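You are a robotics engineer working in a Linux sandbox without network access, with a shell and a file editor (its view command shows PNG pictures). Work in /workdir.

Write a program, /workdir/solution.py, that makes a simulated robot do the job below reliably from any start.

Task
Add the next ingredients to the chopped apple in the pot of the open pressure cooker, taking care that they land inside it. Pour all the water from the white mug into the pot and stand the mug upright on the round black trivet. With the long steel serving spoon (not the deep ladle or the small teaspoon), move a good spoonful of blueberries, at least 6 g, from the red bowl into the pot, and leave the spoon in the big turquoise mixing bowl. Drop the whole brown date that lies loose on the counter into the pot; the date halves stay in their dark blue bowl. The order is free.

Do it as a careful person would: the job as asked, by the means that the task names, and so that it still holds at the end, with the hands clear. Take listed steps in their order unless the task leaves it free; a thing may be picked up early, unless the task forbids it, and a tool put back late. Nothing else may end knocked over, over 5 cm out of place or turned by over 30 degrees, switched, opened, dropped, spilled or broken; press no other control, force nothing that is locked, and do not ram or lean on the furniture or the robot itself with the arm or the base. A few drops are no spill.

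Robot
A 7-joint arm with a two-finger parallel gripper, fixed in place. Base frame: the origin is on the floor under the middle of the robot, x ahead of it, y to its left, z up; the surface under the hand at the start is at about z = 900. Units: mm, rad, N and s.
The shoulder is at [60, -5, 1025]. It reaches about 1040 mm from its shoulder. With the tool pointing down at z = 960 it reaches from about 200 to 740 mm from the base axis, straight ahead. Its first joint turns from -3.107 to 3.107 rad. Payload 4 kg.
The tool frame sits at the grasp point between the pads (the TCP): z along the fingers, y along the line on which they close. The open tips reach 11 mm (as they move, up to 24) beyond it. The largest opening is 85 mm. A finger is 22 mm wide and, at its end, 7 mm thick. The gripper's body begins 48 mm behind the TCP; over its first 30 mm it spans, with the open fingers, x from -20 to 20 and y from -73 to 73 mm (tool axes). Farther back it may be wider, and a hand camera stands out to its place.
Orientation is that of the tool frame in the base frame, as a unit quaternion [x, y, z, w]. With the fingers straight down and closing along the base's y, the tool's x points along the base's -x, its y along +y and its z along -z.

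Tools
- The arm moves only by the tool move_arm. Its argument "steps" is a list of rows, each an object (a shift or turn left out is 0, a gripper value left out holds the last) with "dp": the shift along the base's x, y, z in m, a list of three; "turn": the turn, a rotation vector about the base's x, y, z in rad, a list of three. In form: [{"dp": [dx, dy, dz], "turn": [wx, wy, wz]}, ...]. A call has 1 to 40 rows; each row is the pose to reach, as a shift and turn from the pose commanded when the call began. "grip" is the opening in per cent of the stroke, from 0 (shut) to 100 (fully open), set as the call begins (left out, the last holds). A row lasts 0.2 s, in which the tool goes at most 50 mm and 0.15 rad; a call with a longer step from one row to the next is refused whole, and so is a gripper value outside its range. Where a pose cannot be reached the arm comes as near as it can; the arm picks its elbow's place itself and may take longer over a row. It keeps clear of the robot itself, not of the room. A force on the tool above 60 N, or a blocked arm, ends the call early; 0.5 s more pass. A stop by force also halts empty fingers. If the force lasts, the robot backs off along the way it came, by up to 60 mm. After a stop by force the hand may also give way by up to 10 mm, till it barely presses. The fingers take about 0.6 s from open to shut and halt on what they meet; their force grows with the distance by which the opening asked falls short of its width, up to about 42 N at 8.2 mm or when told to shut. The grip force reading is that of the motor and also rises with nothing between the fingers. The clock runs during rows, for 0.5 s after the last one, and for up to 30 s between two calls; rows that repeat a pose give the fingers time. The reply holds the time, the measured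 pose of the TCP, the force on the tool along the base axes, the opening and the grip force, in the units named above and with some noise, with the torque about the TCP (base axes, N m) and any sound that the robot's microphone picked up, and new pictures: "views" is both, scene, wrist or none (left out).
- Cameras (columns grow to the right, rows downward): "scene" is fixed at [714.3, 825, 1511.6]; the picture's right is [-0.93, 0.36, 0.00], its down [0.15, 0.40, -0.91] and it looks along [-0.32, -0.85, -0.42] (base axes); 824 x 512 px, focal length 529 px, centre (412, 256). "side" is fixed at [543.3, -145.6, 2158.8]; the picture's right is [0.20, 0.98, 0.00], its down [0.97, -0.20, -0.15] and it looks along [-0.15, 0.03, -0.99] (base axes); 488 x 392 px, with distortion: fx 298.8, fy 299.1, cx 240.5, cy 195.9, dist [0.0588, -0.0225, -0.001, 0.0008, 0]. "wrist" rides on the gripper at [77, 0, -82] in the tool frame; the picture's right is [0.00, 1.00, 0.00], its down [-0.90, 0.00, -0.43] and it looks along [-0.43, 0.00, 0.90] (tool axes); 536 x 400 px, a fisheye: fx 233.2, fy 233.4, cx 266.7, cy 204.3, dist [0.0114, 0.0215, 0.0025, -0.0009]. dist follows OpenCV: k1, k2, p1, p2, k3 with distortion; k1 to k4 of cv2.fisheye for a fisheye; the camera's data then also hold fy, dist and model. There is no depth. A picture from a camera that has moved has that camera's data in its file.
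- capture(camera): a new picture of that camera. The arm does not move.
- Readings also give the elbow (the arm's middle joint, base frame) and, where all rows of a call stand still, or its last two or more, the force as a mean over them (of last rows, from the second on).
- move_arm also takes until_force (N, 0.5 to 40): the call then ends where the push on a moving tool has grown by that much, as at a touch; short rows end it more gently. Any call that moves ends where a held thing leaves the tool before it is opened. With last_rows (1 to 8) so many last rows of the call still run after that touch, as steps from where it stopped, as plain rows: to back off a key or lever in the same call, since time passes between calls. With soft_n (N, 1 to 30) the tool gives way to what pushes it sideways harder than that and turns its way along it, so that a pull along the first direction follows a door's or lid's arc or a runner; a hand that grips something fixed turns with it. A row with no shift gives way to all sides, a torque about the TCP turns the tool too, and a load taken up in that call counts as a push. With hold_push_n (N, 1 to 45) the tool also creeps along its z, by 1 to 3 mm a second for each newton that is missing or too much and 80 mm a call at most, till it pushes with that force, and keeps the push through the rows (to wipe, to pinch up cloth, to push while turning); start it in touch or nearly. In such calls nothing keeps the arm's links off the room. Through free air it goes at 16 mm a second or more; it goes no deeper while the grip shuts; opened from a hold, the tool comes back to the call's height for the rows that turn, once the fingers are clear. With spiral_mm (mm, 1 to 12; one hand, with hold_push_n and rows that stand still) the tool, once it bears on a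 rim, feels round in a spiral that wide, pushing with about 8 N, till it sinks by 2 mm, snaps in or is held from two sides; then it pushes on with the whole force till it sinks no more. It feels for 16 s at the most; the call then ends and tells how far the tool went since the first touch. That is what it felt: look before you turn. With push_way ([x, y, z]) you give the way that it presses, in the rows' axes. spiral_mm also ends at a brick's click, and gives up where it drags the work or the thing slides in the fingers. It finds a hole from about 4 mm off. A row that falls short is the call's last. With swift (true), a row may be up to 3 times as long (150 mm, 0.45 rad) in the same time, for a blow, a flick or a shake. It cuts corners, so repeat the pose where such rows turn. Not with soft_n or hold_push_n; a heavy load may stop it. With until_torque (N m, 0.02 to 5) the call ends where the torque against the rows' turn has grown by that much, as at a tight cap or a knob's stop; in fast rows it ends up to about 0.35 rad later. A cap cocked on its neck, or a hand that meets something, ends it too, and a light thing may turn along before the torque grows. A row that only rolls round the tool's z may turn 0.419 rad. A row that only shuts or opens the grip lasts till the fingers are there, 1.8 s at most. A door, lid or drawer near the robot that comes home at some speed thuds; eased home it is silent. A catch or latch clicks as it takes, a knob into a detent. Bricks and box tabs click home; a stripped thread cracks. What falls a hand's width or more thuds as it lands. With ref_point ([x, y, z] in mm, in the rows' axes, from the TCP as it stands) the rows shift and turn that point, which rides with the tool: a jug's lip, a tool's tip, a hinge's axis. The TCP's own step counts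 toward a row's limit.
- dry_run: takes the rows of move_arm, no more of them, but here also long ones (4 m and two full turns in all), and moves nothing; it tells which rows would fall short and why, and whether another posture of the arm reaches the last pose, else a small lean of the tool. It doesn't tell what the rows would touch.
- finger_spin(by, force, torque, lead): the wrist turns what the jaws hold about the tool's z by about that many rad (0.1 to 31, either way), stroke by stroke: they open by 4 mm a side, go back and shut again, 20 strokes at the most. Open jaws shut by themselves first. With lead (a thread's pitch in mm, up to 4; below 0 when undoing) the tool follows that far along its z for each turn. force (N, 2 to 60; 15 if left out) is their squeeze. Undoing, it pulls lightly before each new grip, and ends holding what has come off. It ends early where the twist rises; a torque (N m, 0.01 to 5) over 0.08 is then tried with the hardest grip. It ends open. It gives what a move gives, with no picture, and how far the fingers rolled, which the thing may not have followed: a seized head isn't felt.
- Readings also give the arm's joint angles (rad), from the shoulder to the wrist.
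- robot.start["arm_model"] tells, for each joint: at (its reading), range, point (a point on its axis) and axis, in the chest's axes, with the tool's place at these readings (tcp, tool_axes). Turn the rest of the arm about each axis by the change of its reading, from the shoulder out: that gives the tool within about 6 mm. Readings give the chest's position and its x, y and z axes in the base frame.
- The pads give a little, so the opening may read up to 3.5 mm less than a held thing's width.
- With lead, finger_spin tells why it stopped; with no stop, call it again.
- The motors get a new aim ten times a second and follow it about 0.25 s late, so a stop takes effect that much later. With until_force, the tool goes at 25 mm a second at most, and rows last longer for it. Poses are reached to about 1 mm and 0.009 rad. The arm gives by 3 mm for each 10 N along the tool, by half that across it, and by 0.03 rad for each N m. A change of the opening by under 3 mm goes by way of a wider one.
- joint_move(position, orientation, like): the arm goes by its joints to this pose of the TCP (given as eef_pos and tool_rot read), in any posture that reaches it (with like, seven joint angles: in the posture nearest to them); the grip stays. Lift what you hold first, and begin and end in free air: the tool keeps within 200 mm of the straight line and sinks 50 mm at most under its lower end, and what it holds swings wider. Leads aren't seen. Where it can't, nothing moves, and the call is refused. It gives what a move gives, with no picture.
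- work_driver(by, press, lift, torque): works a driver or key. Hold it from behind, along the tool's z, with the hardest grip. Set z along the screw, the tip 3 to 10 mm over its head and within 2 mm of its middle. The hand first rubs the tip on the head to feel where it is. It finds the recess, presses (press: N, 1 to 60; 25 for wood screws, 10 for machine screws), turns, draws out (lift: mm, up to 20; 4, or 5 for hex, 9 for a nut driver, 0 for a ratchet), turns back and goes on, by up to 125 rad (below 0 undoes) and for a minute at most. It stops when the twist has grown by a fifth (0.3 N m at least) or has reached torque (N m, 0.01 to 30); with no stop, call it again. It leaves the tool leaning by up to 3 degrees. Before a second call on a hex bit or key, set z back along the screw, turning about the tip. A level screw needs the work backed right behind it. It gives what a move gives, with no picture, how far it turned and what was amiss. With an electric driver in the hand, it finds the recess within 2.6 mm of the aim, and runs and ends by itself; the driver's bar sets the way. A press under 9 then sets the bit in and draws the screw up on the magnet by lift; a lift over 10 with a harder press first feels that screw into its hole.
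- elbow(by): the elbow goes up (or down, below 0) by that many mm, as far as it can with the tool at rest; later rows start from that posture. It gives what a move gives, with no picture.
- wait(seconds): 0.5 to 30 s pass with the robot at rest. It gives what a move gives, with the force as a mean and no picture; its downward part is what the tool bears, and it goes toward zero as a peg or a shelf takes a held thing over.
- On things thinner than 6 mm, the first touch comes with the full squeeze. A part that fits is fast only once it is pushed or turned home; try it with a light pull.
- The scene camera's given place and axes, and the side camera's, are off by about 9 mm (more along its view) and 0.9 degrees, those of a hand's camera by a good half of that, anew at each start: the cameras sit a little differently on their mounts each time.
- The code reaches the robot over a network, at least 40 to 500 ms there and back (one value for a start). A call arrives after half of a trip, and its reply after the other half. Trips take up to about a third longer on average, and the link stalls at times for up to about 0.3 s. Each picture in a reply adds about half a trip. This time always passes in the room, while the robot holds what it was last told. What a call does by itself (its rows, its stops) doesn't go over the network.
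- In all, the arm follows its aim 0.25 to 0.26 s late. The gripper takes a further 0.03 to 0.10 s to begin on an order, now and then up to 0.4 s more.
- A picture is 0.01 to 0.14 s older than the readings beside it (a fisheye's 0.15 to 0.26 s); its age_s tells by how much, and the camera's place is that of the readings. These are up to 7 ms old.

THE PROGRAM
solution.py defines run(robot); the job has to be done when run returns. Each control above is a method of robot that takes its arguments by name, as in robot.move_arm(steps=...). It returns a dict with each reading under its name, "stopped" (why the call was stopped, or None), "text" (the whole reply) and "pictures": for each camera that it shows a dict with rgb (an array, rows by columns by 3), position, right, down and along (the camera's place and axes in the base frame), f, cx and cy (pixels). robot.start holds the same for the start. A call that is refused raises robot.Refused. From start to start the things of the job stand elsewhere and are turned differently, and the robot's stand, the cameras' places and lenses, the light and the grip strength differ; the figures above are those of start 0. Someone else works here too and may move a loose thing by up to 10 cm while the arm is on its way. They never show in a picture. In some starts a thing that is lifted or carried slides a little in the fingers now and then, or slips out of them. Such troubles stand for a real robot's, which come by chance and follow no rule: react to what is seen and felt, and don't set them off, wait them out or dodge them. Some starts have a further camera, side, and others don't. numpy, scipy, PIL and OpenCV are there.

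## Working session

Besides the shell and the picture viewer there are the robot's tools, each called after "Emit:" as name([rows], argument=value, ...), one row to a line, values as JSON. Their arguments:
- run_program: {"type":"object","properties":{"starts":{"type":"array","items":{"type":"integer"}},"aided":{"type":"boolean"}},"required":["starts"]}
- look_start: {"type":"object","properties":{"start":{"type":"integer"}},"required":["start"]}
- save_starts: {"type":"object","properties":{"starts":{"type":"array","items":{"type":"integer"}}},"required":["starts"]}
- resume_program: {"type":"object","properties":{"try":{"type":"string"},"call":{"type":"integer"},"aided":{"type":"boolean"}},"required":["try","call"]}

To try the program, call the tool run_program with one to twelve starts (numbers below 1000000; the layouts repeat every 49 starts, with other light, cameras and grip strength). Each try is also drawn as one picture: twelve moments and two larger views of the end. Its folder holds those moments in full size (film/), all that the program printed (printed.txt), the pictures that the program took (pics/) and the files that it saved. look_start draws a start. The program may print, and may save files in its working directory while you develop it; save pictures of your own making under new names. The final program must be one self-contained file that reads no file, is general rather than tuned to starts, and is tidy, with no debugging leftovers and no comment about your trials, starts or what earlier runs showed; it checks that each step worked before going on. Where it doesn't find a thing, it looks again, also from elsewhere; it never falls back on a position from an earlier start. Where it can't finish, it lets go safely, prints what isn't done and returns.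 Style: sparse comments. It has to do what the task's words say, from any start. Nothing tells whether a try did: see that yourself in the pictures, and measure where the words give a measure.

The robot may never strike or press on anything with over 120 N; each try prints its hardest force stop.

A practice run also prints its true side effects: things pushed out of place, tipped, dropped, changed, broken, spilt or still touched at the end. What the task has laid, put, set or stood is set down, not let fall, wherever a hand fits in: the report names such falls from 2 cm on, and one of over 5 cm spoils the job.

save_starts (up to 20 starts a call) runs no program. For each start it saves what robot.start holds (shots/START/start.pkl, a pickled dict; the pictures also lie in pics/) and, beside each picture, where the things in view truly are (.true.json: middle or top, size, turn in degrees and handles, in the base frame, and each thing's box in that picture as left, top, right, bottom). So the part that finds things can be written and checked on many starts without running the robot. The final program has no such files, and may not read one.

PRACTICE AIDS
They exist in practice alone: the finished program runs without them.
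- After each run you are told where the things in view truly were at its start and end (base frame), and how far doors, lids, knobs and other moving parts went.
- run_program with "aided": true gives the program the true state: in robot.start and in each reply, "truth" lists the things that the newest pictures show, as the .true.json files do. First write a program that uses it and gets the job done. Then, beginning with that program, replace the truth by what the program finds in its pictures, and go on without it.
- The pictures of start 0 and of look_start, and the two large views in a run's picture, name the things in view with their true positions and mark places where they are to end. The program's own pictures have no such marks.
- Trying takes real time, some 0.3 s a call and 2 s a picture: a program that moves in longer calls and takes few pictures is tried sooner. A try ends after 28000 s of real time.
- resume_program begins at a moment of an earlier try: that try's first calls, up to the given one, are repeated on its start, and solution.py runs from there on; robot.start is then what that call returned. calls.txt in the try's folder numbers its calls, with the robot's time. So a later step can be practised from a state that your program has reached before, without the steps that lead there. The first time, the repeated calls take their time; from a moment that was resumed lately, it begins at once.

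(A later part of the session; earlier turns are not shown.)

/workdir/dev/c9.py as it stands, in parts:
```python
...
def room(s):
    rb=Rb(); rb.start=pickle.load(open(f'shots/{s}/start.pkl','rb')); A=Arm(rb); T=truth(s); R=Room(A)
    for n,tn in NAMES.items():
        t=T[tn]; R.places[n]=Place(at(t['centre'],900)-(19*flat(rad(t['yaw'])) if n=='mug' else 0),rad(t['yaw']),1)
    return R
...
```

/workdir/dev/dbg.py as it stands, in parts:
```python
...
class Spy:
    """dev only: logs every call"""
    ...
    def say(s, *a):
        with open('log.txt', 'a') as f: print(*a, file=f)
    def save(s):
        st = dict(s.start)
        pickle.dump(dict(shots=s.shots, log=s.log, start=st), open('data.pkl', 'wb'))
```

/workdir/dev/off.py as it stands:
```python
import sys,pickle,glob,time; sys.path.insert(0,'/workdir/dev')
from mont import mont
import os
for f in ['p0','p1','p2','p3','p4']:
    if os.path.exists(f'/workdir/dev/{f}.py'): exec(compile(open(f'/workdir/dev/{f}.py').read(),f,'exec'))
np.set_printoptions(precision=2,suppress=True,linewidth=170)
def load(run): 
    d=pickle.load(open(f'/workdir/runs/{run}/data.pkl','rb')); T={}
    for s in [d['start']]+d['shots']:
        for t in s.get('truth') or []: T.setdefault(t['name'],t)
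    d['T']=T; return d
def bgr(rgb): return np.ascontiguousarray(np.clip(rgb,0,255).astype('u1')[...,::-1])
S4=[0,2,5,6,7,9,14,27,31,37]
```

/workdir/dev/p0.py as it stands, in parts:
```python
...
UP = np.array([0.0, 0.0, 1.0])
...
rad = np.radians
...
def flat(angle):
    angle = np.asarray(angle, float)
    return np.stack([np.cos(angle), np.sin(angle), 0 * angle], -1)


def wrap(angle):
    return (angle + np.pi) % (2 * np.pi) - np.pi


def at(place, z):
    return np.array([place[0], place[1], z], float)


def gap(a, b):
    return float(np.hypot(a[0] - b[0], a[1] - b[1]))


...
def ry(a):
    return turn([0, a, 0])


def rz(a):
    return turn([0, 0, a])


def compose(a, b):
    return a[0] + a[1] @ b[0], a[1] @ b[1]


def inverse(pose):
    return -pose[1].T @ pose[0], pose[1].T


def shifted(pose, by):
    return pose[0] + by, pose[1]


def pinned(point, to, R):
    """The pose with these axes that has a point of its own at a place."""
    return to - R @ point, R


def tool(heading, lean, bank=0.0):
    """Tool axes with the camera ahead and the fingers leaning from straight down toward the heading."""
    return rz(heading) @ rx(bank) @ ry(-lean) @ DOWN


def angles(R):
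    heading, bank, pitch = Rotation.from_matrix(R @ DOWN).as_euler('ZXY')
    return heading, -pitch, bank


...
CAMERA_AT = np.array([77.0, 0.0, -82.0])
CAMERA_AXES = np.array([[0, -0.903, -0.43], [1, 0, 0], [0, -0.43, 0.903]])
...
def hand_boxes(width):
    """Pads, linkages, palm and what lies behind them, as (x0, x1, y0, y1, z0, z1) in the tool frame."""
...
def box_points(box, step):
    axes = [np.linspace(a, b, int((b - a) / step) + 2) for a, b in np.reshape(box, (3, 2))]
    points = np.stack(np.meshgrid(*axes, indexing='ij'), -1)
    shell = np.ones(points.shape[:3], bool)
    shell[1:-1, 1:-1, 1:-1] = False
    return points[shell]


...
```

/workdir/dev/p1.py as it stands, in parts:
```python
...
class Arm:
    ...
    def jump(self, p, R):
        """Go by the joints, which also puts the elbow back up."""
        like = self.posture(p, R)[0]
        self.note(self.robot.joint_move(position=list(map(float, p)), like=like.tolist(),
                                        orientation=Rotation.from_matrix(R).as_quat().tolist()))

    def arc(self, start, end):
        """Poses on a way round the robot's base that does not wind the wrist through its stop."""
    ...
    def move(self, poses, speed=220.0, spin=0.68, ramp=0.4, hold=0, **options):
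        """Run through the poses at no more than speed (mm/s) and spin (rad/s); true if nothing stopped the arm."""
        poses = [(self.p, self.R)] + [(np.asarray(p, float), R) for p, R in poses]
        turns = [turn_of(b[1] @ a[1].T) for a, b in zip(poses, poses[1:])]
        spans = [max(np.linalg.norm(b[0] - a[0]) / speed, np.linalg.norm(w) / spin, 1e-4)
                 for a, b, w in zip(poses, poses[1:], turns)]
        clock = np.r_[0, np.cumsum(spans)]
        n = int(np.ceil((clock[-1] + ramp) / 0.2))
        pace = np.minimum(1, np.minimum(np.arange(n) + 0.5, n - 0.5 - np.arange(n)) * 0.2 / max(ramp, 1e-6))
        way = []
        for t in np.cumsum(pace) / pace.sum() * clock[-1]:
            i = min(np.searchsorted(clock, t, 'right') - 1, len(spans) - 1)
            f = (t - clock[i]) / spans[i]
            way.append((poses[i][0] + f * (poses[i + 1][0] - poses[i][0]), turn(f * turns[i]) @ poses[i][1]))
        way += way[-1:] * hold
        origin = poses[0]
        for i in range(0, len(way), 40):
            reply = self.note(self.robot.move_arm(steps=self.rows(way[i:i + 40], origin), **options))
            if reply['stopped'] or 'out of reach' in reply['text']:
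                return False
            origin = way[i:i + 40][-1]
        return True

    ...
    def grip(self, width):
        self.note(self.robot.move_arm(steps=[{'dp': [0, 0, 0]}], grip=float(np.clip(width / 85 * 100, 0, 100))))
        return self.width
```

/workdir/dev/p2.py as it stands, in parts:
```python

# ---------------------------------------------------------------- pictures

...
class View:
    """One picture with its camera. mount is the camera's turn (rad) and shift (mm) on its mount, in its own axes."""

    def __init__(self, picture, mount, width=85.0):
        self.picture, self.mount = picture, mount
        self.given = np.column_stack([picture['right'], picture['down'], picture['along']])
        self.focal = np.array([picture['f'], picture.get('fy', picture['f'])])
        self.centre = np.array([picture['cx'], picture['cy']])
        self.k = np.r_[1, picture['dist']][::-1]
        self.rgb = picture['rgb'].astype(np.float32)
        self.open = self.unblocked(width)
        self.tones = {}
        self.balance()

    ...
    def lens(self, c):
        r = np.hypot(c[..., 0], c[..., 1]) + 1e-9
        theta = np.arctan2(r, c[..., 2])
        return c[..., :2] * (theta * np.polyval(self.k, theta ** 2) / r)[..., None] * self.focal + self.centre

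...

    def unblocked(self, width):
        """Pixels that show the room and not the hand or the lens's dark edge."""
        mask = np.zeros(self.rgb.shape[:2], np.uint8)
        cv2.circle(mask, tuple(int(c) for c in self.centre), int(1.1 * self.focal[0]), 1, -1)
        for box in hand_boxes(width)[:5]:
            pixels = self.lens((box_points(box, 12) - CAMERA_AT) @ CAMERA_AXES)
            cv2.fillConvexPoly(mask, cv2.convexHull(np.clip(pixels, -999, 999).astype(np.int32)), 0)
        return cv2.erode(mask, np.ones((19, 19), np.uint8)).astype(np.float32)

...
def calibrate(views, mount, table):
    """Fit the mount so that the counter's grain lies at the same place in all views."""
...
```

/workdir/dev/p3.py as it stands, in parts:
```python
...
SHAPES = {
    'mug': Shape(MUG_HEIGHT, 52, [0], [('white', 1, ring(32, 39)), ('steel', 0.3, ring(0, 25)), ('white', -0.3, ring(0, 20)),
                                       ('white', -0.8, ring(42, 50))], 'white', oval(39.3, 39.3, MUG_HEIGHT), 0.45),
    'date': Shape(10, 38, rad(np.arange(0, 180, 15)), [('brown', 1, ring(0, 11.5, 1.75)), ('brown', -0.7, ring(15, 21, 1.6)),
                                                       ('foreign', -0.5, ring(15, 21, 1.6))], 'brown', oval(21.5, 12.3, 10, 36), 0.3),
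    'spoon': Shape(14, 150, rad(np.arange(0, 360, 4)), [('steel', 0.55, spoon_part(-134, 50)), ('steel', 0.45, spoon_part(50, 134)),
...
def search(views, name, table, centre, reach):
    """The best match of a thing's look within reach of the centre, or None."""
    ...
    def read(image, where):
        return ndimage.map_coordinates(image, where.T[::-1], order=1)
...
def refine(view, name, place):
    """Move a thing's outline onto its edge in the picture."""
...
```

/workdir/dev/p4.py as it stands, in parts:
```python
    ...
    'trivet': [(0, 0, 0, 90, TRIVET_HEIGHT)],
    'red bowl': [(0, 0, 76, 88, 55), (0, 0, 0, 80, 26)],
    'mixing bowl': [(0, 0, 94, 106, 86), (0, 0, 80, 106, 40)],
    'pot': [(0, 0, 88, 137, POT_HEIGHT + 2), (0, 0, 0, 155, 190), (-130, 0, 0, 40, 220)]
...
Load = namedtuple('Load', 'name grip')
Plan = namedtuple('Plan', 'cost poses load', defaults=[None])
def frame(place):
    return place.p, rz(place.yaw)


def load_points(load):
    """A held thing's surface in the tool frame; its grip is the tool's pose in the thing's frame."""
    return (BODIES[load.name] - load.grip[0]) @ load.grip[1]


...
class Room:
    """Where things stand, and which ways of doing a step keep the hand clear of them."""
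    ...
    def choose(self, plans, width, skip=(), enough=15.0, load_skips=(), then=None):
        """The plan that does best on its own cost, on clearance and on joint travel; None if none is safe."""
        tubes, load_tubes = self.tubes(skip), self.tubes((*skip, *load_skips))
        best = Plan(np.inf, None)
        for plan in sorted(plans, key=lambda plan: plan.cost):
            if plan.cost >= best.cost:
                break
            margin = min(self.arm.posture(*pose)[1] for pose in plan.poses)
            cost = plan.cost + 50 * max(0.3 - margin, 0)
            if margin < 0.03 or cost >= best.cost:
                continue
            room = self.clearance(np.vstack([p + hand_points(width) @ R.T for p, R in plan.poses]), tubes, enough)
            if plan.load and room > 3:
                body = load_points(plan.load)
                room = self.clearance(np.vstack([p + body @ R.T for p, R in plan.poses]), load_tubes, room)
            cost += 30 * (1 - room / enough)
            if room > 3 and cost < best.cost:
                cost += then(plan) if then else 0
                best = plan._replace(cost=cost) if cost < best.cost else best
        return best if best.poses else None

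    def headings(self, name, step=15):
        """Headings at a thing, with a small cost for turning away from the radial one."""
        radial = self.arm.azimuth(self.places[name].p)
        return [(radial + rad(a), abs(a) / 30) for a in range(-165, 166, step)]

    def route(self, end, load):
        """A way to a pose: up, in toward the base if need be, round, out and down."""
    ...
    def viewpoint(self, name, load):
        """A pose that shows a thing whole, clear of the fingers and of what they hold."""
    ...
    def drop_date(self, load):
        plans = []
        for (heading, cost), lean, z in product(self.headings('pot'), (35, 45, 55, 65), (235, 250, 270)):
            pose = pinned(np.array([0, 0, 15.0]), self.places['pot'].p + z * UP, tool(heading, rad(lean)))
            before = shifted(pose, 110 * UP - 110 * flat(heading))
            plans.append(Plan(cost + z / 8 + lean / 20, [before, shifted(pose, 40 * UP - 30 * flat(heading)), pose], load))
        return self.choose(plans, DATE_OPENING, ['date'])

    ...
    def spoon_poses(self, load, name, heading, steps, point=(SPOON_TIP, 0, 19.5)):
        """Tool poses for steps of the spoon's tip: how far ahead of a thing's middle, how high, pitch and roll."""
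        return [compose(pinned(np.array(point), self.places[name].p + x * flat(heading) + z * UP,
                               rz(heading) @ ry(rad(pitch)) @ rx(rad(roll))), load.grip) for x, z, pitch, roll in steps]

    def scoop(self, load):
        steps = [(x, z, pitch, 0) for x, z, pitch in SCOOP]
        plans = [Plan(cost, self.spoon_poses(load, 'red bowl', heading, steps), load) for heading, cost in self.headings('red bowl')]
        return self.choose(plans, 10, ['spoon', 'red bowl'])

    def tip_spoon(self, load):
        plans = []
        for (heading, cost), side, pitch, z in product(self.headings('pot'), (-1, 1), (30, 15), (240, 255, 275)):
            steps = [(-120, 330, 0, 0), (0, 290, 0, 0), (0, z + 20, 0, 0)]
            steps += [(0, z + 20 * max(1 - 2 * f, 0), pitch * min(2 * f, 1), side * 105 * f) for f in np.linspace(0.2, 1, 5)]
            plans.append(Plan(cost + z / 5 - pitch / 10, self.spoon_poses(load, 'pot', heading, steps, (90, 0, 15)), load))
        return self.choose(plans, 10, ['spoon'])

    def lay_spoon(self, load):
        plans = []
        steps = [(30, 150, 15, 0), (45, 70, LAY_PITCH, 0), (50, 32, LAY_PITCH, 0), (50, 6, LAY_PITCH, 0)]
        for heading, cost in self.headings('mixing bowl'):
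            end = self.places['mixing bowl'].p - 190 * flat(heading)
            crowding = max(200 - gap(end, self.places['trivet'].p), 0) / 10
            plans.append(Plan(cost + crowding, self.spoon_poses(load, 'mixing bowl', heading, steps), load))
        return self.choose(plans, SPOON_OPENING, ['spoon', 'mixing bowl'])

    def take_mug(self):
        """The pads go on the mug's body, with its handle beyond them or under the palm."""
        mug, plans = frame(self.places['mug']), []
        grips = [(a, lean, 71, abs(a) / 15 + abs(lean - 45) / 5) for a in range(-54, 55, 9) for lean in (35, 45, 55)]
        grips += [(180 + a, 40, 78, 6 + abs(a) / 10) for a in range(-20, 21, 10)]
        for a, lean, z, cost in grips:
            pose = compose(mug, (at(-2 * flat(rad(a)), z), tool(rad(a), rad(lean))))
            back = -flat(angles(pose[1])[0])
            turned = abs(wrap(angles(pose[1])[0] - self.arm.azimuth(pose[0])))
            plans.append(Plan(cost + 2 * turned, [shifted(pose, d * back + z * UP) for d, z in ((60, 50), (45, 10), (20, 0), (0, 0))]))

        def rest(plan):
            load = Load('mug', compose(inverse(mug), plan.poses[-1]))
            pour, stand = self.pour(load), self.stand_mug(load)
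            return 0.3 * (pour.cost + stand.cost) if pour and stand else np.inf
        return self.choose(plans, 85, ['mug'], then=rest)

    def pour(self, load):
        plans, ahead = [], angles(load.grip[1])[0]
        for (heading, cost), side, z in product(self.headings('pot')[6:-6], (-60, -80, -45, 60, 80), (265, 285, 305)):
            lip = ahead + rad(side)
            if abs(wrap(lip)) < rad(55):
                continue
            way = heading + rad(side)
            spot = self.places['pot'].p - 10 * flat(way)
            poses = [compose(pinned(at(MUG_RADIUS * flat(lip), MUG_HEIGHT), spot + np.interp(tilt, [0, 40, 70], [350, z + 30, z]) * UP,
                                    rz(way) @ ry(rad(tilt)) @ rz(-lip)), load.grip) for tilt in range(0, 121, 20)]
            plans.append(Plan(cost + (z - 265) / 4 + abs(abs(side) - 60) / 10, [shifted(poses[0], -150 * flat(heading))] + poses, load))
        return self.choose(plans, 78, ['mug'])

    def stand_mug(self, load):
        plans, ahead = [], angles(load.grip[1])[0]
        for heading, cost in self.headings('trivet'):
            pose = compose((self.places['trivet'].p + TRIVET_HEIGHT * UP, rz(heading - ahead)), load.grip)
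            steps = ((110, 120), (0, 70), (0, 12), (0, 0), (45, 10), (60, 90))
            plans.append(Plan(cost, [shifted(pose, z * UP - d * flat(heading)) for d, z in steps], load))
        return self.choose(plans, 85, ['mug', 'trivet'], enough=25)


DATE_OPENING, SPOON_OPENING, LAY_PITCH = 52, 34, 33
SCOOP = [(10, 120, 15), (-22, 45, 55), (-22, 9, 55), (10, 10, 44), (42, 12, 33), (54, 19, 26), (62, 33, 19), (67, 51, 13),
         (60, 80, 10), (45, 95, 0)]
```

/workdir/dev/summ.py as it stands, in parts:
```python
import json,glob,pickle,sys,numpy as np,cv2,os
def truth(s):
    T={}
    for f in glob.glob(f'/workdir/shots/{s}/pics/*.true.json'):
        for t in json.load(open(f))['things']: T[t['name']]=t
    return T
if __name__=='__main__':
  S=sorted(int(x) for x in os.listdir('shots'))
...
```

```bash
cd /workdir; python3 - <<'E'
s=open('dev/p4.py').read()
s=s.replace("cost = plan.cost + 50 * max(0.3 - margin, 0)","cost = plan.cost + 60 * max(0.2 - margin, 0)")
a=s.index("    def tip_spoon("); b=s.index("    def lay_spoon(")
s=s[:a]+'''    def tip_spoon(self, load):
        plans = []
        for (heading, cost), side, (x, nose) in product(self.headings('pot'), (-1, 1), ((0, 0), (-15, 0), (-25, -8))):
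            for z in (245, 260, 275):
                steps = [(x - 130, 275, nose, 0), (x - 60, 270, nose, 0), (x, 265, nose, 0)]
                steps += [(x, min(z, 265 + roll / 4), nose + 20 * (roll / 105) ** 2, side * roll) for roll in range(21, 106, 21)]
                plans.append(Plan(cost + (z - 245 - x) / 5, self.spoon_poses(load, 'pot', heading, steps, (90, 0, 15)), load))
        return self.choose(plans, 10, ['spoon'])

'''+s[b:]
s=s.replace("""abs(a) / 15 + abs(lean - 45) / 5) for a in range(-54, 55, 9) for lean in (35, 45, 55)]""","""abs(a) / 15 + abs(lean - 55) / 5) for a in range(-54, 55, 9) for lean in (45, 55, 65)]""")
s=s.replace("(180 + a, 40, 78, 6 + abs(a) / 10)","(180 + a, 50, 78, 8 + abs(a) / 10)")
a=s.index("    def pour("); b=s.index("    def stand_mug(")
s=s[:a]+'''    def pour(self, load):
        """The lip stays over the pot's middle, and is a part of the rim away from both the fingers and the handle."""
        plans, ahead = [], angles(load.grip[1])[0]
        for (heading, cost), side, short, z in product(self.headings('pot')[6:-6], (-60, -72, 60, 72), (0, 20), (270, 290)):
            lip, way = ahead + rad(side), heading + rad(side)
            if abs(wrap(lip)) > rad(55):
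                spot = self.places['pot'].p - 10 * flat(way) - short * flat(heading)
                poses = [compose(pinned(at(MUG_RADIUS * flat(lip), MUG_HEIGHT), spot + max(z, 243 + MUG_HEIGHT * np.cos(tilt)) * UP,
                                        rz(way) @ ry(tilt) @ rz(-lip)), load.grip) for tilt in rad(np.arange(0, 109, 18))]
                cost += (z - 270 + short + abs(side) - 60) / 4
                plans.append(Plan(cost, [shifted(poses[0], -150 * flat(heading))] + poses, load))
        return self.choose(plans, 78, ['mug'])

'''+s[b:]
s=s.replace("(60, 80, 10), (45, 95, 0)]","(60, 85, 10), (45, 125, 0)]")
open('dev/p4.py','w').write(s)
E
time python3 dev/c9.py | cut -c 1-3,40-
```

```text
 0 S c 5.5 h -40 l 25|c 2.0 h -69|c23.4 h   0|c 1.0 h -37 M c 6.5 h -86 l 55 a  26|c 3.5 h -11|c 2.0 h  70 2s
 1 S c 0.0 h 149 l 34|c 1.5 h -52|c 9.0 h   0|c 1.0 h -38 M c 4.2 h  81 l 55 a  -9|c 0.5 h -18|c 2.0 h  70 1s
 2 S c 5.0 h -38 l 25|c 1.5 h  53|c23.4 h   0|c 0.5 h -18 M c 1.5 h   7 l 55 a   9|c 0.5 h  18|c 1.7 h  52 1s
 3 S c 4.9 h -25 l 35|c 1.0 h  36|c 9.0 h   0|c 1.0 h -38 M c10.3 h  44 l 50 a 180|c 0.5 h  18|c 2.0 h  70 1s
 4 S c 0.0 h 119 l 35|c 2.0 h -68|c 9.0 h   0|c 0.5 h -18 M c10.8 h -25 l 50 a 180|c 5.0 h   3|c 1.5 h  52 1s
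 5 S c 0.0 h 144 l 35|c 1.0 h  35|c 9.0 h   0|c 0.0 h   0 M c 2.9 h -26 l 55 a  -9|c 1.0 h -33|c 1.8 h  52 1s
 6 S c 0.0 h -43 l 35|c 1.5 h -53|c 9.0 h   0|c 0.5 h -18 M c 4.2 h -80 l 55 a   0|c 3.0 h  -3|c 1.5 h  51 1s
 7 S c 0.5 h -37 l 35|c 1.0 h  36|c 9.0 h   0|c 1.0 h -38 M c 3.3 h  54 l 55 a  -9|c 0.5 h -18|c 2.0 h  70 1s
 8 S c10.0 h -21 l 15|c 2.0 h -70|     NONE  |c 1.0 h -37 M c 2.2 h  25 l 55 a   9|c 0.5 h  18|c 2.0 h  70 1s
 9 S c 0.0 h 119 l 35|c 1.0 h  36|c 9.0 h   0|c 0.5 h -18 M c 3.8 h -76 l 55 a   0|c 1.7 h -18|c 2.0 h  70 2s
10 S c 1.7 h-119 l 35|c 1.5 h -53|c 9.0 h   0|c 0.5 h -18 M c 1.6 h  12 l 55 a  -9|c 0.5 h -18|c 1.5 h  52 1s
11 S c 5.5 h -40 l 25|c 1.0 h  36|c23.4 h   0|c 1.0 h -37 M c 2.8 h -40 l 55 a   9|c 0.5 h  18|c 2.0 h  70 1s
12 S c 0.0 h 129 l 34|c 1.5 h -52|c 9.0 h   0|c 0.5 h -18 M c 3.7 h  51 l 55 a   0|c 1.7 h -18|c 4.7 h  89 1s
13 S c 0.0 h -23 l 35|c 1.5 h -54|c 9.0 h   0|c 1.0 h -39 M c10.1 h  39 l 50 a 180|c 0.5 h -18|c 2.0 h  69 1s
14 S c 5.0 h 123 l 25|c 1.5 h -54|c23.4 h   0|c 1.0 h -38 M c 6.8 h-102 l 55 a  26|c 2.8 h  18|c 2.0 h  69 1s
15 S c 5.5 h -40 l 25|c 1.0 h  36|c23.4 h   0|c 1.0 h -37 M c 6.6 h  80 l 55 a -45|c 0.5 h -18|c 2.0 h  70 1s
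16 S c 0.0 h 124 l 34|c 1.0 h  36|c 9.0 h   0|c 0.5 h -18 M c 5.8 h  89 l 55 a -27|c 1.0 h -33|c 2.0 h  70 1s
17 S c 2.4 h 135 l 35|c 1.0 h  36|c 9.0 h   0|c 1.0 h -38 M c 3.7 h  68 l 55 a  -9|c 0.5 h -18|c 2.0 h  70 1s
18 S c 9.2 h 165 l 35|c 1.0 h  36|c 9.0 h   0|c 0.5 h -18 M c 3.8 h -32 l 55 a -26|c 1.0 h -33|c 2.0 h  70 2s
19 S c 2.2 h 142 l 34|c 1.5 h  53|c 9.0 h   0|c 0.5 h -18 M c 2.2 h -25 l 55 a   9|c 0.5 h  18|c 1.7 h  52 1s
20 S c 0.0 h 143 l 34|c 1.0 h  36|c 9.0 h   0|c 1.0 h -38 M c 1.7 h -11 l 55 a  -9|c 0.5 h -18|c 2.0 h  70 1s
21 S c 3.5 h 150 l 35|c 1.0 h -36|c 9.0 h   0|c 1.0 h -39 M c 1.9 h -14 l 55 a   9|c 0.5 h  18|c 2.0 h  69 1s
22 S c12.7 h -49 l 24|c 2.0 h -68|c23.4 h   0|c 1.0 h -37 M c 9.0 h   6 l 50 a 180|c 0.5 h  18|c 2.0 h  70 1s
23 S c15.3 h -31 l 14|c 2.0 h -70|     NONE  |c 1.0 h -37 M c 1.9 h  16 l 55 a  -9|c 0.5 h -18|c 2.0 h  70 1s
24 S c 6.6 h -25 l 25|c 1.0 h  36|c23.4 h   0|c 1.0 h -37 M c 4.1 h  78 l 55 a  -9|c 0.5 h -18|c 2.0 h  70 1s
25 S c 0.5 h 150 l 35|c 1.0 h  35|c 9.0 h   0|c 0.5 h -18 M c 8.3 h -87 l 55 a  53|c 3.5 h -11|c 2.0 h  70 1s
26 S c 5.5 h -40 l 25|c 1.0 h  36|c23.4 h   0|c 1.0 h -37 M c 4.1 h  78 l 55 a  -9|c 0.5 h -18|c 2.0 h  70 1s
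27 S c 9.9 h 169 l 35|c 1.0 h  36|c 9.0 h   0|c 1.0 h -38 M c 7.4 h -79 l 55 a  45|c 3.5 h -11|c 2.0 h  70 1s
28 S c13.1 h -45 l 15|c 2.5 h -83|     NONE  |c 1.0 h -37 M c 9.5 h  21 l 50 a 180|c 0.5 h  18|c 2.0 h  70 1s
29 S c 5.4 h -40 l 25|c 2.0 h -69|c23.4 h   0|c 1.0 h -37 M c 9.1 h  92 l 55 a -53|c 0.5 h -18|c 7.2 h  70 1s
30 S c 0.0 h 124 l 35|c 1.5 h  53|c 9.0 h   0|c 0.5 h -18 M c10.7 h  22 l 50 a 180|c 5.0 h   3|c 1.5 h  52 1s
31 S c 0.0 h-147 l 35|c 1.0 h  36|c 9.0 h   0|c 0.5 h -18 M c 2.7 h -33 l 54 a  -9|c 1.0 h -33|c 2.0 h  70 1s
32 S c 0.0 h-129 l 35|c 1.0 h  36|c 9.0 h   0|c 0.5 h -18 M c 3.1 h -29 l 55 a -18|c 1.0 h -33|c 2.0 h  70 1s
33 S c 5.5 h -40 l 25|c 1.0 h  36|c23.4 h   0|c 1.0 h -37 M c 9.8 h  28 l 50 a 180|c 0.5 h  18|c 2.0 h  70 1s
34 S c 0.6 h-150 l 34|c 1.0 h  36|c 9.0 h   0|c 1.0 h -38 M c 2.6 h -36 l 55 a   8|c 0.5 h  18|c 2.0 h  70 1s
35 S c 0.0 h-134 l 34|c 1.0 h  36|c 9.0 h   0|c 1.0 h -38 M c 9.3 h -15 l 50 a 180|c 0.5 h  18|c 2.0 h  70 1s
36 S c 5.7 h 158 l 24|c 1.5 h -53|c23.4 h   0|c 0.5 h -18 M c 3.1 h -54 l 55 a   9|c 0.5 h  18|c 1.5 h  52 1s
37 S c11.7 h 166 l 24|c 1.5 h -54|c23.4 h   0|c 1.0 h -38 M c 3.4 h  58 l 55 a  -9|c 0.5 h -18|c 2.0 h  70 1s
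38 S c 0.0 h 145 l 35|c 1.0 h  36|c 9.0 h   0|c 1.0 h -38 M c 9.8 h -29 l 49 a 180|c 0.5 h  18|c 2.0 h  70 1s
real	0m37.764s
user	0m32.414s
sys	0m0.164s
```

```bash
cd /workdir; python3 - <<'E'
s=open('dev/p2.py').read()
s=s.replace("def __init__(self, picture, mount, width=85.0):","def __init__(self, picture, mount, width=85.0, held=()):")
s=s.replace("self.open = self.unblocked(width)","self.open = self.unblocked(width, held)")
s=s.replace('''    def unblocked(self, width):
        """Pixels that show the room and not the hand or the lens's dark edge."""''','''    def unblocked(self, width, held):
        """Pixels that show the room and not the hand, what it holds or the lens's dark edge."""''')
s=s.replace('''        for box in hand_boxes(width)[:5]:
            pixels = self.lens((box_points(box, 12) - CAMERA_AT) @ CAMERA_AXES)
''','''        for points in [box_points(box, 12) for box in hand_boxes(width)[:5]] + list(held):
            pixels = self.lens((points - CAMERA_AT) @ CAMERA_AXES)
''')
open('dev/p2.py','w').write(s)
s=open('dev/p4.py').read()
a=s.index("    def tip_spoon("); b=s.index("    def lay_spoon(")
s=s[:a]+'''    def tip_spoon(self, load):
        plans = []
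        for (heading, cost), side, (x, nose) in product(self.headings('pot'), (-1, 1), ((0, 0), (-15, 0), (-25, -8))):
            for z in (245, 260, 275):
                steps = [(x - 130, 275, nose, 0), (x - 60, 270, nose, 0), (x, 265, nose, 0)]
                steps += [(x, z, nose + 30 * (roll / 90) ** 2, side * roll) for roll in range(18, 91, 18)]
                plans.append(Plan(cost + (z - 245 - x) / 5, self.spoon_poses(load, 'pot', heading, steps, (90, 0, 15)), load))
        return self.choose(plans, 10, ['spoon'])

'''+s[b:]
open('dev/p4.py','w').write(s)
E
cat > dev/p5.py <<'E'


# ---------------------------------------------------------------- the job

class Trouble(Exception):
    pass


PACE = {None: (220, 0.68), 'date': (180, 0.6), 'spoon': (120, 0.45), 'mug': (120, 0.45)}


class Cook:
    def __init__(self, robot):
        self.robot, self.arm = robot, Arm(robot)
        self.room = Room(self.arm)
        self.mount, self.load = np.zeros(6), None

    def move(self, poses, speed=np.inf, spin=np.inf, **options):
        pace = PACE[self.load and self.load.name]
        if not self.arm.move(poses, min(speed, pace[0]), min(spin, pace[1]), **options):
            raise Trouble('the arm was stopped: %s' % (self.arm.reply['stopped'] or 'out of reach'))

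    def feel(self, poses, force, **options):
        """Move gently; true if something was touched on the way."""
        return not self.arm.move(poses, 25, 0.25, ramp=0, until_force=force, **options)

    def travel(self, pose):
        self.move(need(self.room.route(pose, self.load), 'no free way'), hold=1)

    def picture(self):
        held = [load_points(self.load)] if self.load else []
        return View(self.robot.capture(camera='wrist')['pictures']['wrist'], self.mount, self.arm.width, held)

    def sweep(self, stops):
        views = []
        for azimuth, radius, height, heading, lean in stops:
            pose = at(self.arm.shoulder + radius * flat(rad(azimuth)), self.room.table + height), tool(rad(azimuth + heading), rad(lean))
            self.move(self.arm.arc(self.arm.pose, pose), hold=1)
            views.append(self.picture())
        return views

    def survey(self):
        self.arm.jump(at(self.arm.shoulder + 400 * flat(0), self.room.table + 350), tool(0, rad(50)))
        views = self.sweep([(a, 400, 350, 0, 50) for a in (-45, 0, 45)] + [(a, 400, 350, 0, 20) for a in (60, 25, -10, -45, -80)])
        pot = need(search(views, 'pot', self.room.table, self.arm.shoulder, 950), 'no pot')
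        a = np.degrees(self.arm.azimuth(pot.p))
        views += self.sweep([(a - 45, 450, 250, 75, 15), (a - 30, 420, 250, -75, 15), (a - 25, 360, 250, 0, 0)])
        self.room.table, inliers, error = calibrate(views, self.mount, self.room.table)
        self.robot.say('calib', self.room.table, inliers, error, self.mount.round(3))
        for name in SHAPES:
            place = search(views, name, self.room.table, self.arm.shoulder, 950 if name == 'pot' else 800)
            if place:
                self.room.places[name] = self.oriented(views, name, place)
                self.robot.seen(name, self.room.places[name])

    def oriented(self, views, name, place):
        finder = {'mug': mug_handle, 'pot': cooker_lid}.get(name)
        return finder(views, place)[0] if finder else place

    def find(self, name):
        self.robot.tag = 'find ' + name
        self.travel(need(self.room.viewpoint(name, self.load), 'no view').poses[0])
        view = self.picture()
        place = need(search([view], name, self.room.table, self.room.places[name].p, 140), 'no ' + name)
        self.room.places[name] = self.oriented([view], name, refine(view, name, place))
        self.robot.seen(name, self.room.places[name])

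    def approach(self, name, planner):
        """Go to the start of a plan and look again from there; gives the rest of the plan."""
        self.find(name)
        plan = need(planner(), 'no room at the ' + name)
        self.robot.tag = 'near ' + name
        self.travel(plan.poses[0])
        old = self.room.places[name]
        new = refine(self.picture(), name, old)
        self.robot.seen(name, new)
        if new.score < 0.3 or gap(new.p, old.p) > 8:
            return plan.poses[1:]
        self.room.places[name] = new
        change = compose(frame(new), inverse(frame(old)))
        return [compose(change, pose) for pose in plan.poses[1:]]

    def take(self, name, planner, opening, squeeze):
        poses = self.approach(name, planner)
        self.robot.tag = 'take ' + name
        self.arm.grip(opening)
        if self.feel(poses, 4):
            self.robot.say('TOUCH')
        self.arm.grip(squeeze)
        self.load = Load(name, compose(inverse(frame(self.room.places.pop(name))), self.arm.pose))
        self.picture()
        self.move([shifted(self.arm.pose, 40 * UP)], 60, hold=3)
        self.picture()

    def add_date(self):
        self.take('date', self.room.take_date, DATE_OPENING, 16)
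        poses = self.approach('pot', lambda: self.room.drop_date(self.load))
        self.move(poses, 120, hold=1)
        self.arm.grip(DATE_OPENING)
        self.load = None
        self.picture()
        self.move(poses[-2::-1] + [shifted(poses[0], 60 * UP - 80 * flat(angles(self.arm.R)[0]))])
        self.picture()

    def add_berries(self):
        self.take('spoon', self.room.take_spoon, SPOON_OPENING, 0)
        poses = self.approach('red bowl', lambda: self.room.scoop(self.load))
        self.robot.tag = 'scoop'
        self.move(poses[:1])
        for pose in poses[1:]:
            self.move([pose], 40, 0.3, hold=2)
            self.picture()
        poses = self.approach('pot', lambda: self.room.tip_spoon(self.load))
        self.robot.tag = 'tip'
        self.move(poses[:2], 80)
        self.picture()
        for pose in poses[2:]:
            self.move([pose], 80, 0.4, hold=2)
            self.picture()
        self.move(poses[-2::-1])
        self.picture()
        poses = self.approach('mixing bowl', lambda: self.room.lay_spoon(self.load))
        self.robot.tag = 'lay'
        self.move(poses[:-1], 80)
        self.picture()
        self.robot.say('touch', self.feel(poses[-1:], 2.5))
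        self.picture()
        self.arm.grip(SPOON_OPENING)
        self.load = None
        self.move([shifted(self.arm.pose, 90 * UP)], 80)
        self.picture()

    def add_water(self):
        self.take('mug', self.room.take_mug, 85, 0)
        poses = self.approach('pot', lambda: self.room.pour(self.load))
        self.robot.tag = 'pour'
        self.move(poses[:2], 80, 0.3, hold=3)
        self.picture()
        for pose in poses[2:]:
            self.move([pose], 80, 0.2, hold=3)
            self.picture()
            self.robot.capture(camera='scene')
        self.robot.wait(seconds=2)
        self.move(poses[-2::-1], hold=3)
        self.picture()
        poses = self.approach('trivet', lambda: self.room.stand_mug(self.load))
        self.robot.tag = 'stand'
        self.move(poses[:2], 80)
        self.robot.say('touch', self.feel([shifted(poses[2], -8 * UP)], 3))
        self.arm.grip(85)
        self.load = None
        self.move(poses[3:], 60)
        self.picture()


def need(value, trouble):
    if not value:
        raise Trouble(trouble)
    return value


def run(robot):
    robot = Spy(robot)
    try:
        cook = Cook(robot)
        cook.survey()
        cook.add_date()
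        cook.add_berries()
        cook.add_water()
    except Trouble as trouble:
        print('Not done:', trouble)
    finally:
        robot.save()
E
cat >> dev/dbg.py <<'E'
    def seen(s, name, place):
        tn = {'spoon': 'serving spoon', 'red bowl': 'blueberry bowl', 'pot': 'inner pot'}.get(name, name); t = s.truth.get(tn); e = ''
        if t:
            c = at(t['centre'], 0) - (19 * flat(rad(t['yaw'])) if name == 'mug' else 0)
            e = 'err %s dyaw %.0f' % ((place.p - c)[:2].round(1), np.degrees(wrap(place.yaw - rad(t['yaw']))))
        s.say('SEEN', s.tag, name, place.p.round(1), 'yaw %.0f score %.2f' % (np.degrees(place.yaw), place.score), e)
E
cat > dev/mk.sh <<'E'
cd /workdir; cat dev/p0.py dev/p1.py dev/p2.py dev/p3.py dev/p4.py dev/dbg.py dev/p5.py > solution.py; python3 -c "import ast;ast.parse(open('solution.py').read())"
E
sh dev/mk.sh
```

```text
(no output)
```

Emit:
run_program(starts=[7], aided=true)

```text
start 7: the program ran to its end; ended at 77 s after 33 calls; force stops 0; side effects: date is still touched; picture: runs/006_start7/film.png
truly, at the start (base frame, mm): mug middle [368.0, -452.0, 947.0], turned 6.0 degrees; inner pot middle [782.0, -150.0, 1056.0], turned -57.0 degrees; trivet middle [390.0, -30.0, 909.0], turned -90.0 degrees; serving spoon middle [234.0, -336.0, 911.0], turned -100.0 degrees; blueberry bowl middle [480.0, 190.0, 928.0], turned -90.0 degrees; mixing bowl middle [280.0, 140.0, 943.0], turned -90.0 degrees; date middle [348.0, -209.0, 910.0], turned -10.0 degrees; spatula middle [567.0, -35.0, 927.0], turned 64.0 degrees; date bowl middle [643.0, 92.0, 919.0], turned -90.0 degrees; date half middle [653.0, 107.0, 912.0], turned 26.0 degrees; date half middle [653.0, 73.0, 912.0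], turned 0.0 degrees; apple piece middle [752.0, -95.0, 1050.0], turned -147.0 degrees; pressure key middle [659.0, -186.0, 1053.0], slid to -0.0 (shut 0.0, open 2.0); steam key middle [659.0, -186.0, 1032.0], slid to -0.0 (shut 0.0, open 2.0); apple piece middle [777.0, -81.0, 1048.0], turned -123.0 degrees; stop key middle [659.0, -186.0, 1004.0], slid to -0.0 (shut 0.0, open 2.0)
truly, at the end (base frame, mm): mug middle [368.0, -452.0, 947.0], turned 6.0 degrees; inner pot middle [782.0, -150.0, 1056.0], turned -57.0 degrees; trivet middle [390.0, -30.0, 909.0], turned -90.0 degrees; serving spoon middle [234.0, -336.0, 911.0], turned -100.0 degrees; blueberry bowl middle [480.0, 190.0, 928.0], turned -90.0 degrees; mixing bowl middle [280.0, 140.0, 943.0], turned -90.0 degrees; date middle [348.0, -208.0, 949.0], turned -10.0 degrees; spatula middle [567.0, -35.0, 927.0], turned 64.0 degrees; stop key middle [659.0, -186.0, 1004.0], slid to -0.0 (shut 0.0, open 2.0); steam key middle [659.0, -186.0, 1032.0], slid to -0.0 (shut 0.0, open 2.0); minutes dial middle [669.0, -225.0, 976.0], turned to 0.0 degrees (shut 0.0, open 270.0); pressure key middle [659.0, -186.0, 1053.0], slid to -0.0 (shut 0.0, open 2.0); start key middle [701.0, -249.0, 1004.0], slid to -0.0 (shut 0.0, open 2.0); warm key middle [701.0, -249.0, 1032.0], slid to -0.0 (shut 0.0, open 2.0); simmer key middle [701.0, -249.0, 1053.0], slid to -0.0 (shut 0.0, open 2.0); apple piece middle [735.0, -176.0, 1057.0], turned 129.0 degrees
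truly, parts that move: pressure key slides from 0 (shut) to 2 (open) mm: -0 at the start, -0 to -0 on the way, -0 at the end; steam key slides from 0 (shut) to 2 (open) mm: -0 at the start, -0 to -0 on the way, -0 at the end; stop key slides from 0 (shut) to 2 (open) mm: -0 at the start, -0 to -0 on the way, -0 at the end; simmer key slides from 0 (shut) to 2 (open) mm: -0 at the start, -0 to -0 on the way, -0 at the end; warm key slides from 0 (shut) to 2 (open) mm: -0 at the start, -0 to -0 on the way, -0 at the end; minutes dial turns from 0 (shut) to 270 (open) degrees: 0 at the start, 0 to 0 on the way, 0 at the end; start key slides from 0 (shut) to 2 (open) mm: -0 at the start, -0 to -0 on the way, -0 at the end; dial turns from 0 (shut) to 355 (open) degrees: 0 at the start, 0 to 0 on the way, 0 at the end
Not done: no view
```

```bash
cd /workdir; cut -c1-230 runs/006_start7/log.txt; cat runs/006_start7/calls.txt | tail -8
```

```text
  #1 join t8 p[460.0, 0.2, 1250.2] h-0 l50 b0 F[0.1, 0.2, 0.6] M[0.01, 0.04, 0.02] w85.1 f0.0 q[-0.0, -0.4, 0.0, 1.8, -0.0, 0.8, 0.0] 
  #2 move t11 p[343.4, -283.8, 1249.5] h-45 l50 b0 F[-0.2, 0.1, -0.5] M[0.0, -0.02, 0.03] w85.1 f0.0 q[-0.4, -0.4, 0.2, 1.8, 0.2, 0.8, -0.2] 
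  #4 move t14 p[458.7, 0.6, 1249.2] h-0 l50 b-0 F[0.8, -0.2, 0.4] M[-0.02, 0.0, 0.01] w85.1 f0.0 q[-0.0, -0.4, -0.0, 1.8, 0.0, 0.8, -0.0] 
  #6 move t17 p[341.4, 282.2, 1251.2] h45 l50 b-0 F[-0.5, 1.0, 0.4] M[-0.04, 0.0, -0.01] w85.1 f0.1 q[0.4, -0.4, -0.2, 1.8, -0.2, 0.8, 0.2] 
  #8 move t19 p[260.0, 347.9, 1249.5] h60 l20 b0 F[0.6, -1.0, 0.6] M[0.03, 0.0, 0.0] w85.1 f0.0 q[0.5, 0.0, -0.5, 1.3, -0.0, 1.5, 0.0] 
  #10 move t22 p[422.9, 168.9, 1249.1] h25 l20 b-0 F[-0.6, 0.8, 0.2] M[0.0, 0.02, 0.01] w85.1 f0.1 q[0.2, -0.0, -0.2, 1.3, 0.0, 1.5, 0.0] 
  #12 move t24 p[454.7, -70.2, 1251.5] h-10 l20 b-0 F[-0.1, 0.0, -0.8] M[-0.03, -0.01, 0.01] w85.1 f0.1 q[-0.1, -0.0, 0.1, 1.3, -0.0, 1.5, 0.0] 
  #14 move t27 p[340.9, -283.0, 1249.0] h-45 l20 b0 F[0.1, -0.2, -0.2] M[0.0, -0.02, -0.01] w85.1 f0.0 q[-0.4, -0.0, 0.4, 1.3, 0.0, 1.5, -0.0] 
  #16 move t29 p[130.7, -394.0, 1251.0] h-80 l20 b-0 F[0.3, 1.0, -0.3] M[-0.02, -0.01, -0.01] w85.1 f0.0 q[-0.7, -0.0, 0.7, 1.3, 0.0, 1.5, -0.0] 
  #18 move t34 p[306.5, -376.0, 1149.8] h18 l15 b0 F[0.6, -0.1, -1.2] M[-0.03, 0.04, 0.01] w85.1 f0.1 q[-0.8, 0.3, 0.6, 1.2, -0.4, 1.7, 1.6] 
  #20 move t39 p[374.2, -280.0, 1150.0] h-117 l15 b-0 F[-1.2, 0.5, 0.9] M[0.04, 0.0, 0.02] w85.1 f0.0 q[-0.0, 0.2, 0.7, 1.3, 0.1, 1.6, -1.3] 
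  #22 move t43 p[347.3, -215.1, 1150.3] h-37 l-0 b0 F[-0.3, -0.2, 0.1] M[0.0, 0.01, 0.02] w85.1 f0.0 q[-0.2, 0.1, 0.6, 1.4, -0.1, 1.6, 0.1] 
calib 900.3628905029262 1108 0.5221437262454174 [ 6.000e-03  0.000e+00 -4.000e-03 -1.157e+00 -1.731e+00  4.440e+00]
SEEN  mug [ 350.8 -450.   900.4] yaw 4 score 0.82 err [1.7 4. ] dyaw -2
SEEN  date [ 350.8 -210.   900.4] yaw 0 score 0.57 err [ 2.8 -1. ] dyaw 10
SEEN  spoon [ 236.8 -336.   900.4] yaw 260 score 0.69 err [2.8 0. ] dyaw 0
SEEN  trivet [389.8 -30.  900.4] yaw 0 score 0.89 err [-0.2  0. ] dyaw 90
SEEN  red bowl [479.8 189.  900.4] yaw 0 score 0.83 err [-0.2 -1. ] dyaw 90
SEEN  mixing bowl [281.8 141.  900.4] yaw 0 score 0.79 err [1.8 1. ] dyaw 90
SEEN  pot [ 782.8 -150.   900.4] yaw 302 score 0.96 err [0.8 0. ] dyaw -1
  #24 move t65 p[321.3, -175.2, 1034.3] h-51 l15 b-0 F[-0.2, -0.8, -0.4] M[0.02, -0.02, 0.05] w85.1 f0.0 q[-0.1, -0.2, 0.4, 2.1, 0.2, 1.0, -0.5] 
SEEN find date date [ 348.9 -209.1  900.4] yaw 167 score 0.83 err [ 0.9 -0.1] dyaw 177
  #26 move t68 p[350.4, -209.2, 994.0] h-14 l-0 b0 F[0.0, 0.6, 0.2] M[-0.01, -0.01, -0.04] w85.1 f0.1 q[-0.1, 0.2, 0.6, 1.9, -0.1, 1.1, 0.5] 
SEEN near date date [ 350.8 -208.9  900.4] yaw 168 score 0.61 err [2.8 0.1] dyaw 178
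  #28 move t69 p[350.7, -209.4, 994.0] h-14 l-0 b0 F[-0.2, 0.3, -0.2] M[0.01, 0.01, -0.02] w51.9 f0.1 q[-0.1, 0.2, 0.6, 1.9, -0.1, 1.1, 0.5] 
  #29 move t73 p[349.9, -209.4, 926.3] h-12 l-0 b-0 F[-0.3, 0.4, 0.2] M[0.0, 0.03, 0.01] w51.9 f0.0 q[-0.2, 0.3, 0.6, 2.0, -0.2, 0.9, 0.6] 
  #30 move t74 p[350.2, -209.3, 926.6] h-12 l-0 b-0 F[-0.1, -0.1, 0.3] M[-0.01, 0.01, -0.02] w20.9 f20.7 q[-0.2, 0.3, 0.6, 2.0, -0.2, 0.9, 0.6] 
  #32 move t77 p[350.0, -208.4, 965.9] h-12 l-0 b-0 F[0.8, 0.0, -0.6] M[-0.01, 0.01, 0.04] w20.9 f19.5 q[-0.1, 0.2, 0.6, 1.9, -0.1, 1.0, 0.6] 
26 68.1 s move_arm
27 68.2 s capture
28 69.4 s move_arm
29 72.8 s move_arm
30 74.5 s move_arm
31 74.5 s capture
32 76.9 s move_arm
33 77.0 s capture
```

```bash
cd /workdir; python3 - <<'E'
s=open('dev/p5.py').read()
s=s.replace('''        self.find(name)
        plan = need''','''        if not self.load:
            self.find(name)
        plan = need''')
open('dev/p5.py','w').write(s)
E
sh dev/mk.sh
```

```text
(no output)
```

Emit:
run_program(starts=[7], aided=true)

```text
start 7: the program ran to its end; ended at 246 s after 134 calls; force stops 0; side effects: none; picture: runs/007_start7/film.png
truly, at the start (base frame, mm): mug middle [368.0, -452.0, 947.0], turned 6.0 degrees; inner pot middle [782.0, -150.0, 1056.0], turned -57.0 degrees; trivet middle [390.0, -30.0, 909.0], turned -90.0 degrees; serving spoon middle [234.0, -336.0, 911.0], turned -100.0 degrees; blueberry bowl middle [480.0, 190.0, 928.0], turned -90.0 degrees; mixing bowl middle [280.0, 140.0, 943.0], turned -90.0 degrees; date middle [348.0, -209.0, 910.0], turned -10.0 degrees; spatula middle [567.0, -35.0, 927.0], turned 64.0 degrees; date bowl middle [643.0, 92.0, 919.0], turned -90.0 degrees; date half middle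 [653.0, 107.0, 912.0], turned 26.0 degrees; date half middle [653.0, 73.0, 912.0], turned 0.0 degrees; apple piece middle [752.0, -95.0, 1050.0], turned -147.0 degrees; pressure key middle [659.0, -186.0, 1053.0], slid to -0.0 (shut 0.0, open 2.0); steam key middle [659.0, -186.0, 1032.0], slid to -0.0 (shut 0.0, open 2.0); apple piece middle [777.0, -81.0, 1048.0], turned -123.0 degrees; stop key middle [659.0, -186.0, 1004.0], slid to -0.0 (shut 0.0, open 2.0)
truly, at the end (base frame, mm): mug middle [399.0, -17.0, 965.0], turned 58.0 degrees; inner pot middle [782.0, -150.0, 1056.0], turned -57.0 degrees; trivet middle [390.0, -30.0, 909.0], turned -90.0 degrees; serving spoon middle [232.0, -398.0, 911.0], turned -92.0 degrees; blueberry bowl middle [480.0, 190.0, 928.0], turned -90.0 degrees; mixing bowl middle [280.0, 140.0, 943.0], turned -90.0 degrees; date middle [807.0, -154.0, 1056.0], turned -25.0 degrees; spatula middle [567.0, -35.0, 927.0], turned 64.0 degrees; pressure key middle [659.0, -186.0, 1053.0], slid to -0.0 (shut 0.0, open 2.0); steam key middle [659.0, -186.0, 1032.0], slid to -0.0 (shut 0.0, open 2.0); stop key middle [659.0, -186.0, 1004.0], slid to -0.0 (shut 0.0, open 2.0); minutes dial middle [669.0, -225.0, 976.0], turned to 0.0 degrees (shut 0.0, open 270.0); date bowl middle [643.0, 92.0, 919.0], turned -90.0 degrees; date half middle [653.0, 73.0, 912.0], turned 0.0 degrees; simmer key middle [701.0, -249.0, 1053.0], slid to -0.0 (shut 0.0, open 2.0); warm key middle [701.0, -249.0, 1032.0], slid to -0.0 (shut 0.0, open 2.0)
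truly, parts that move: pressure key slides from 0 (shut) to 2 (open) mm: -0 at the start, -0 to -0 on the way, -0 at the end; steam key slides from 0 (shut) to 2 (open) mm: -0 at the start, -0 to -0 on the way, -0 at the end; stop key slides from 0 (shut) to 2 (open) mm: -0 at the start, -0 to -0 on the way, -0 at the end; simmer key slides from 0 (shut) to 2 (open) mm: -0 at the start, -0 to -0 on the way, -0 at the end; warm key slides from 0 (shut) to 2 (open) mm: -0 at the start, -0 to -0 on the way, -0 at the end; minutes dial turns from 0 (shut) to 270 (open) degrees: 0 at the start, 0 to 0 on the way, 0 at the end; start key slides from 0 (shut) to 2 (open) mm: -0 at the start, -0 to -0 on the way, -0 at the end; dial turns from 0 (shut) to 355 (open) degrees: 0 at the start, 0 to 0 on the way, 0 at the end
```

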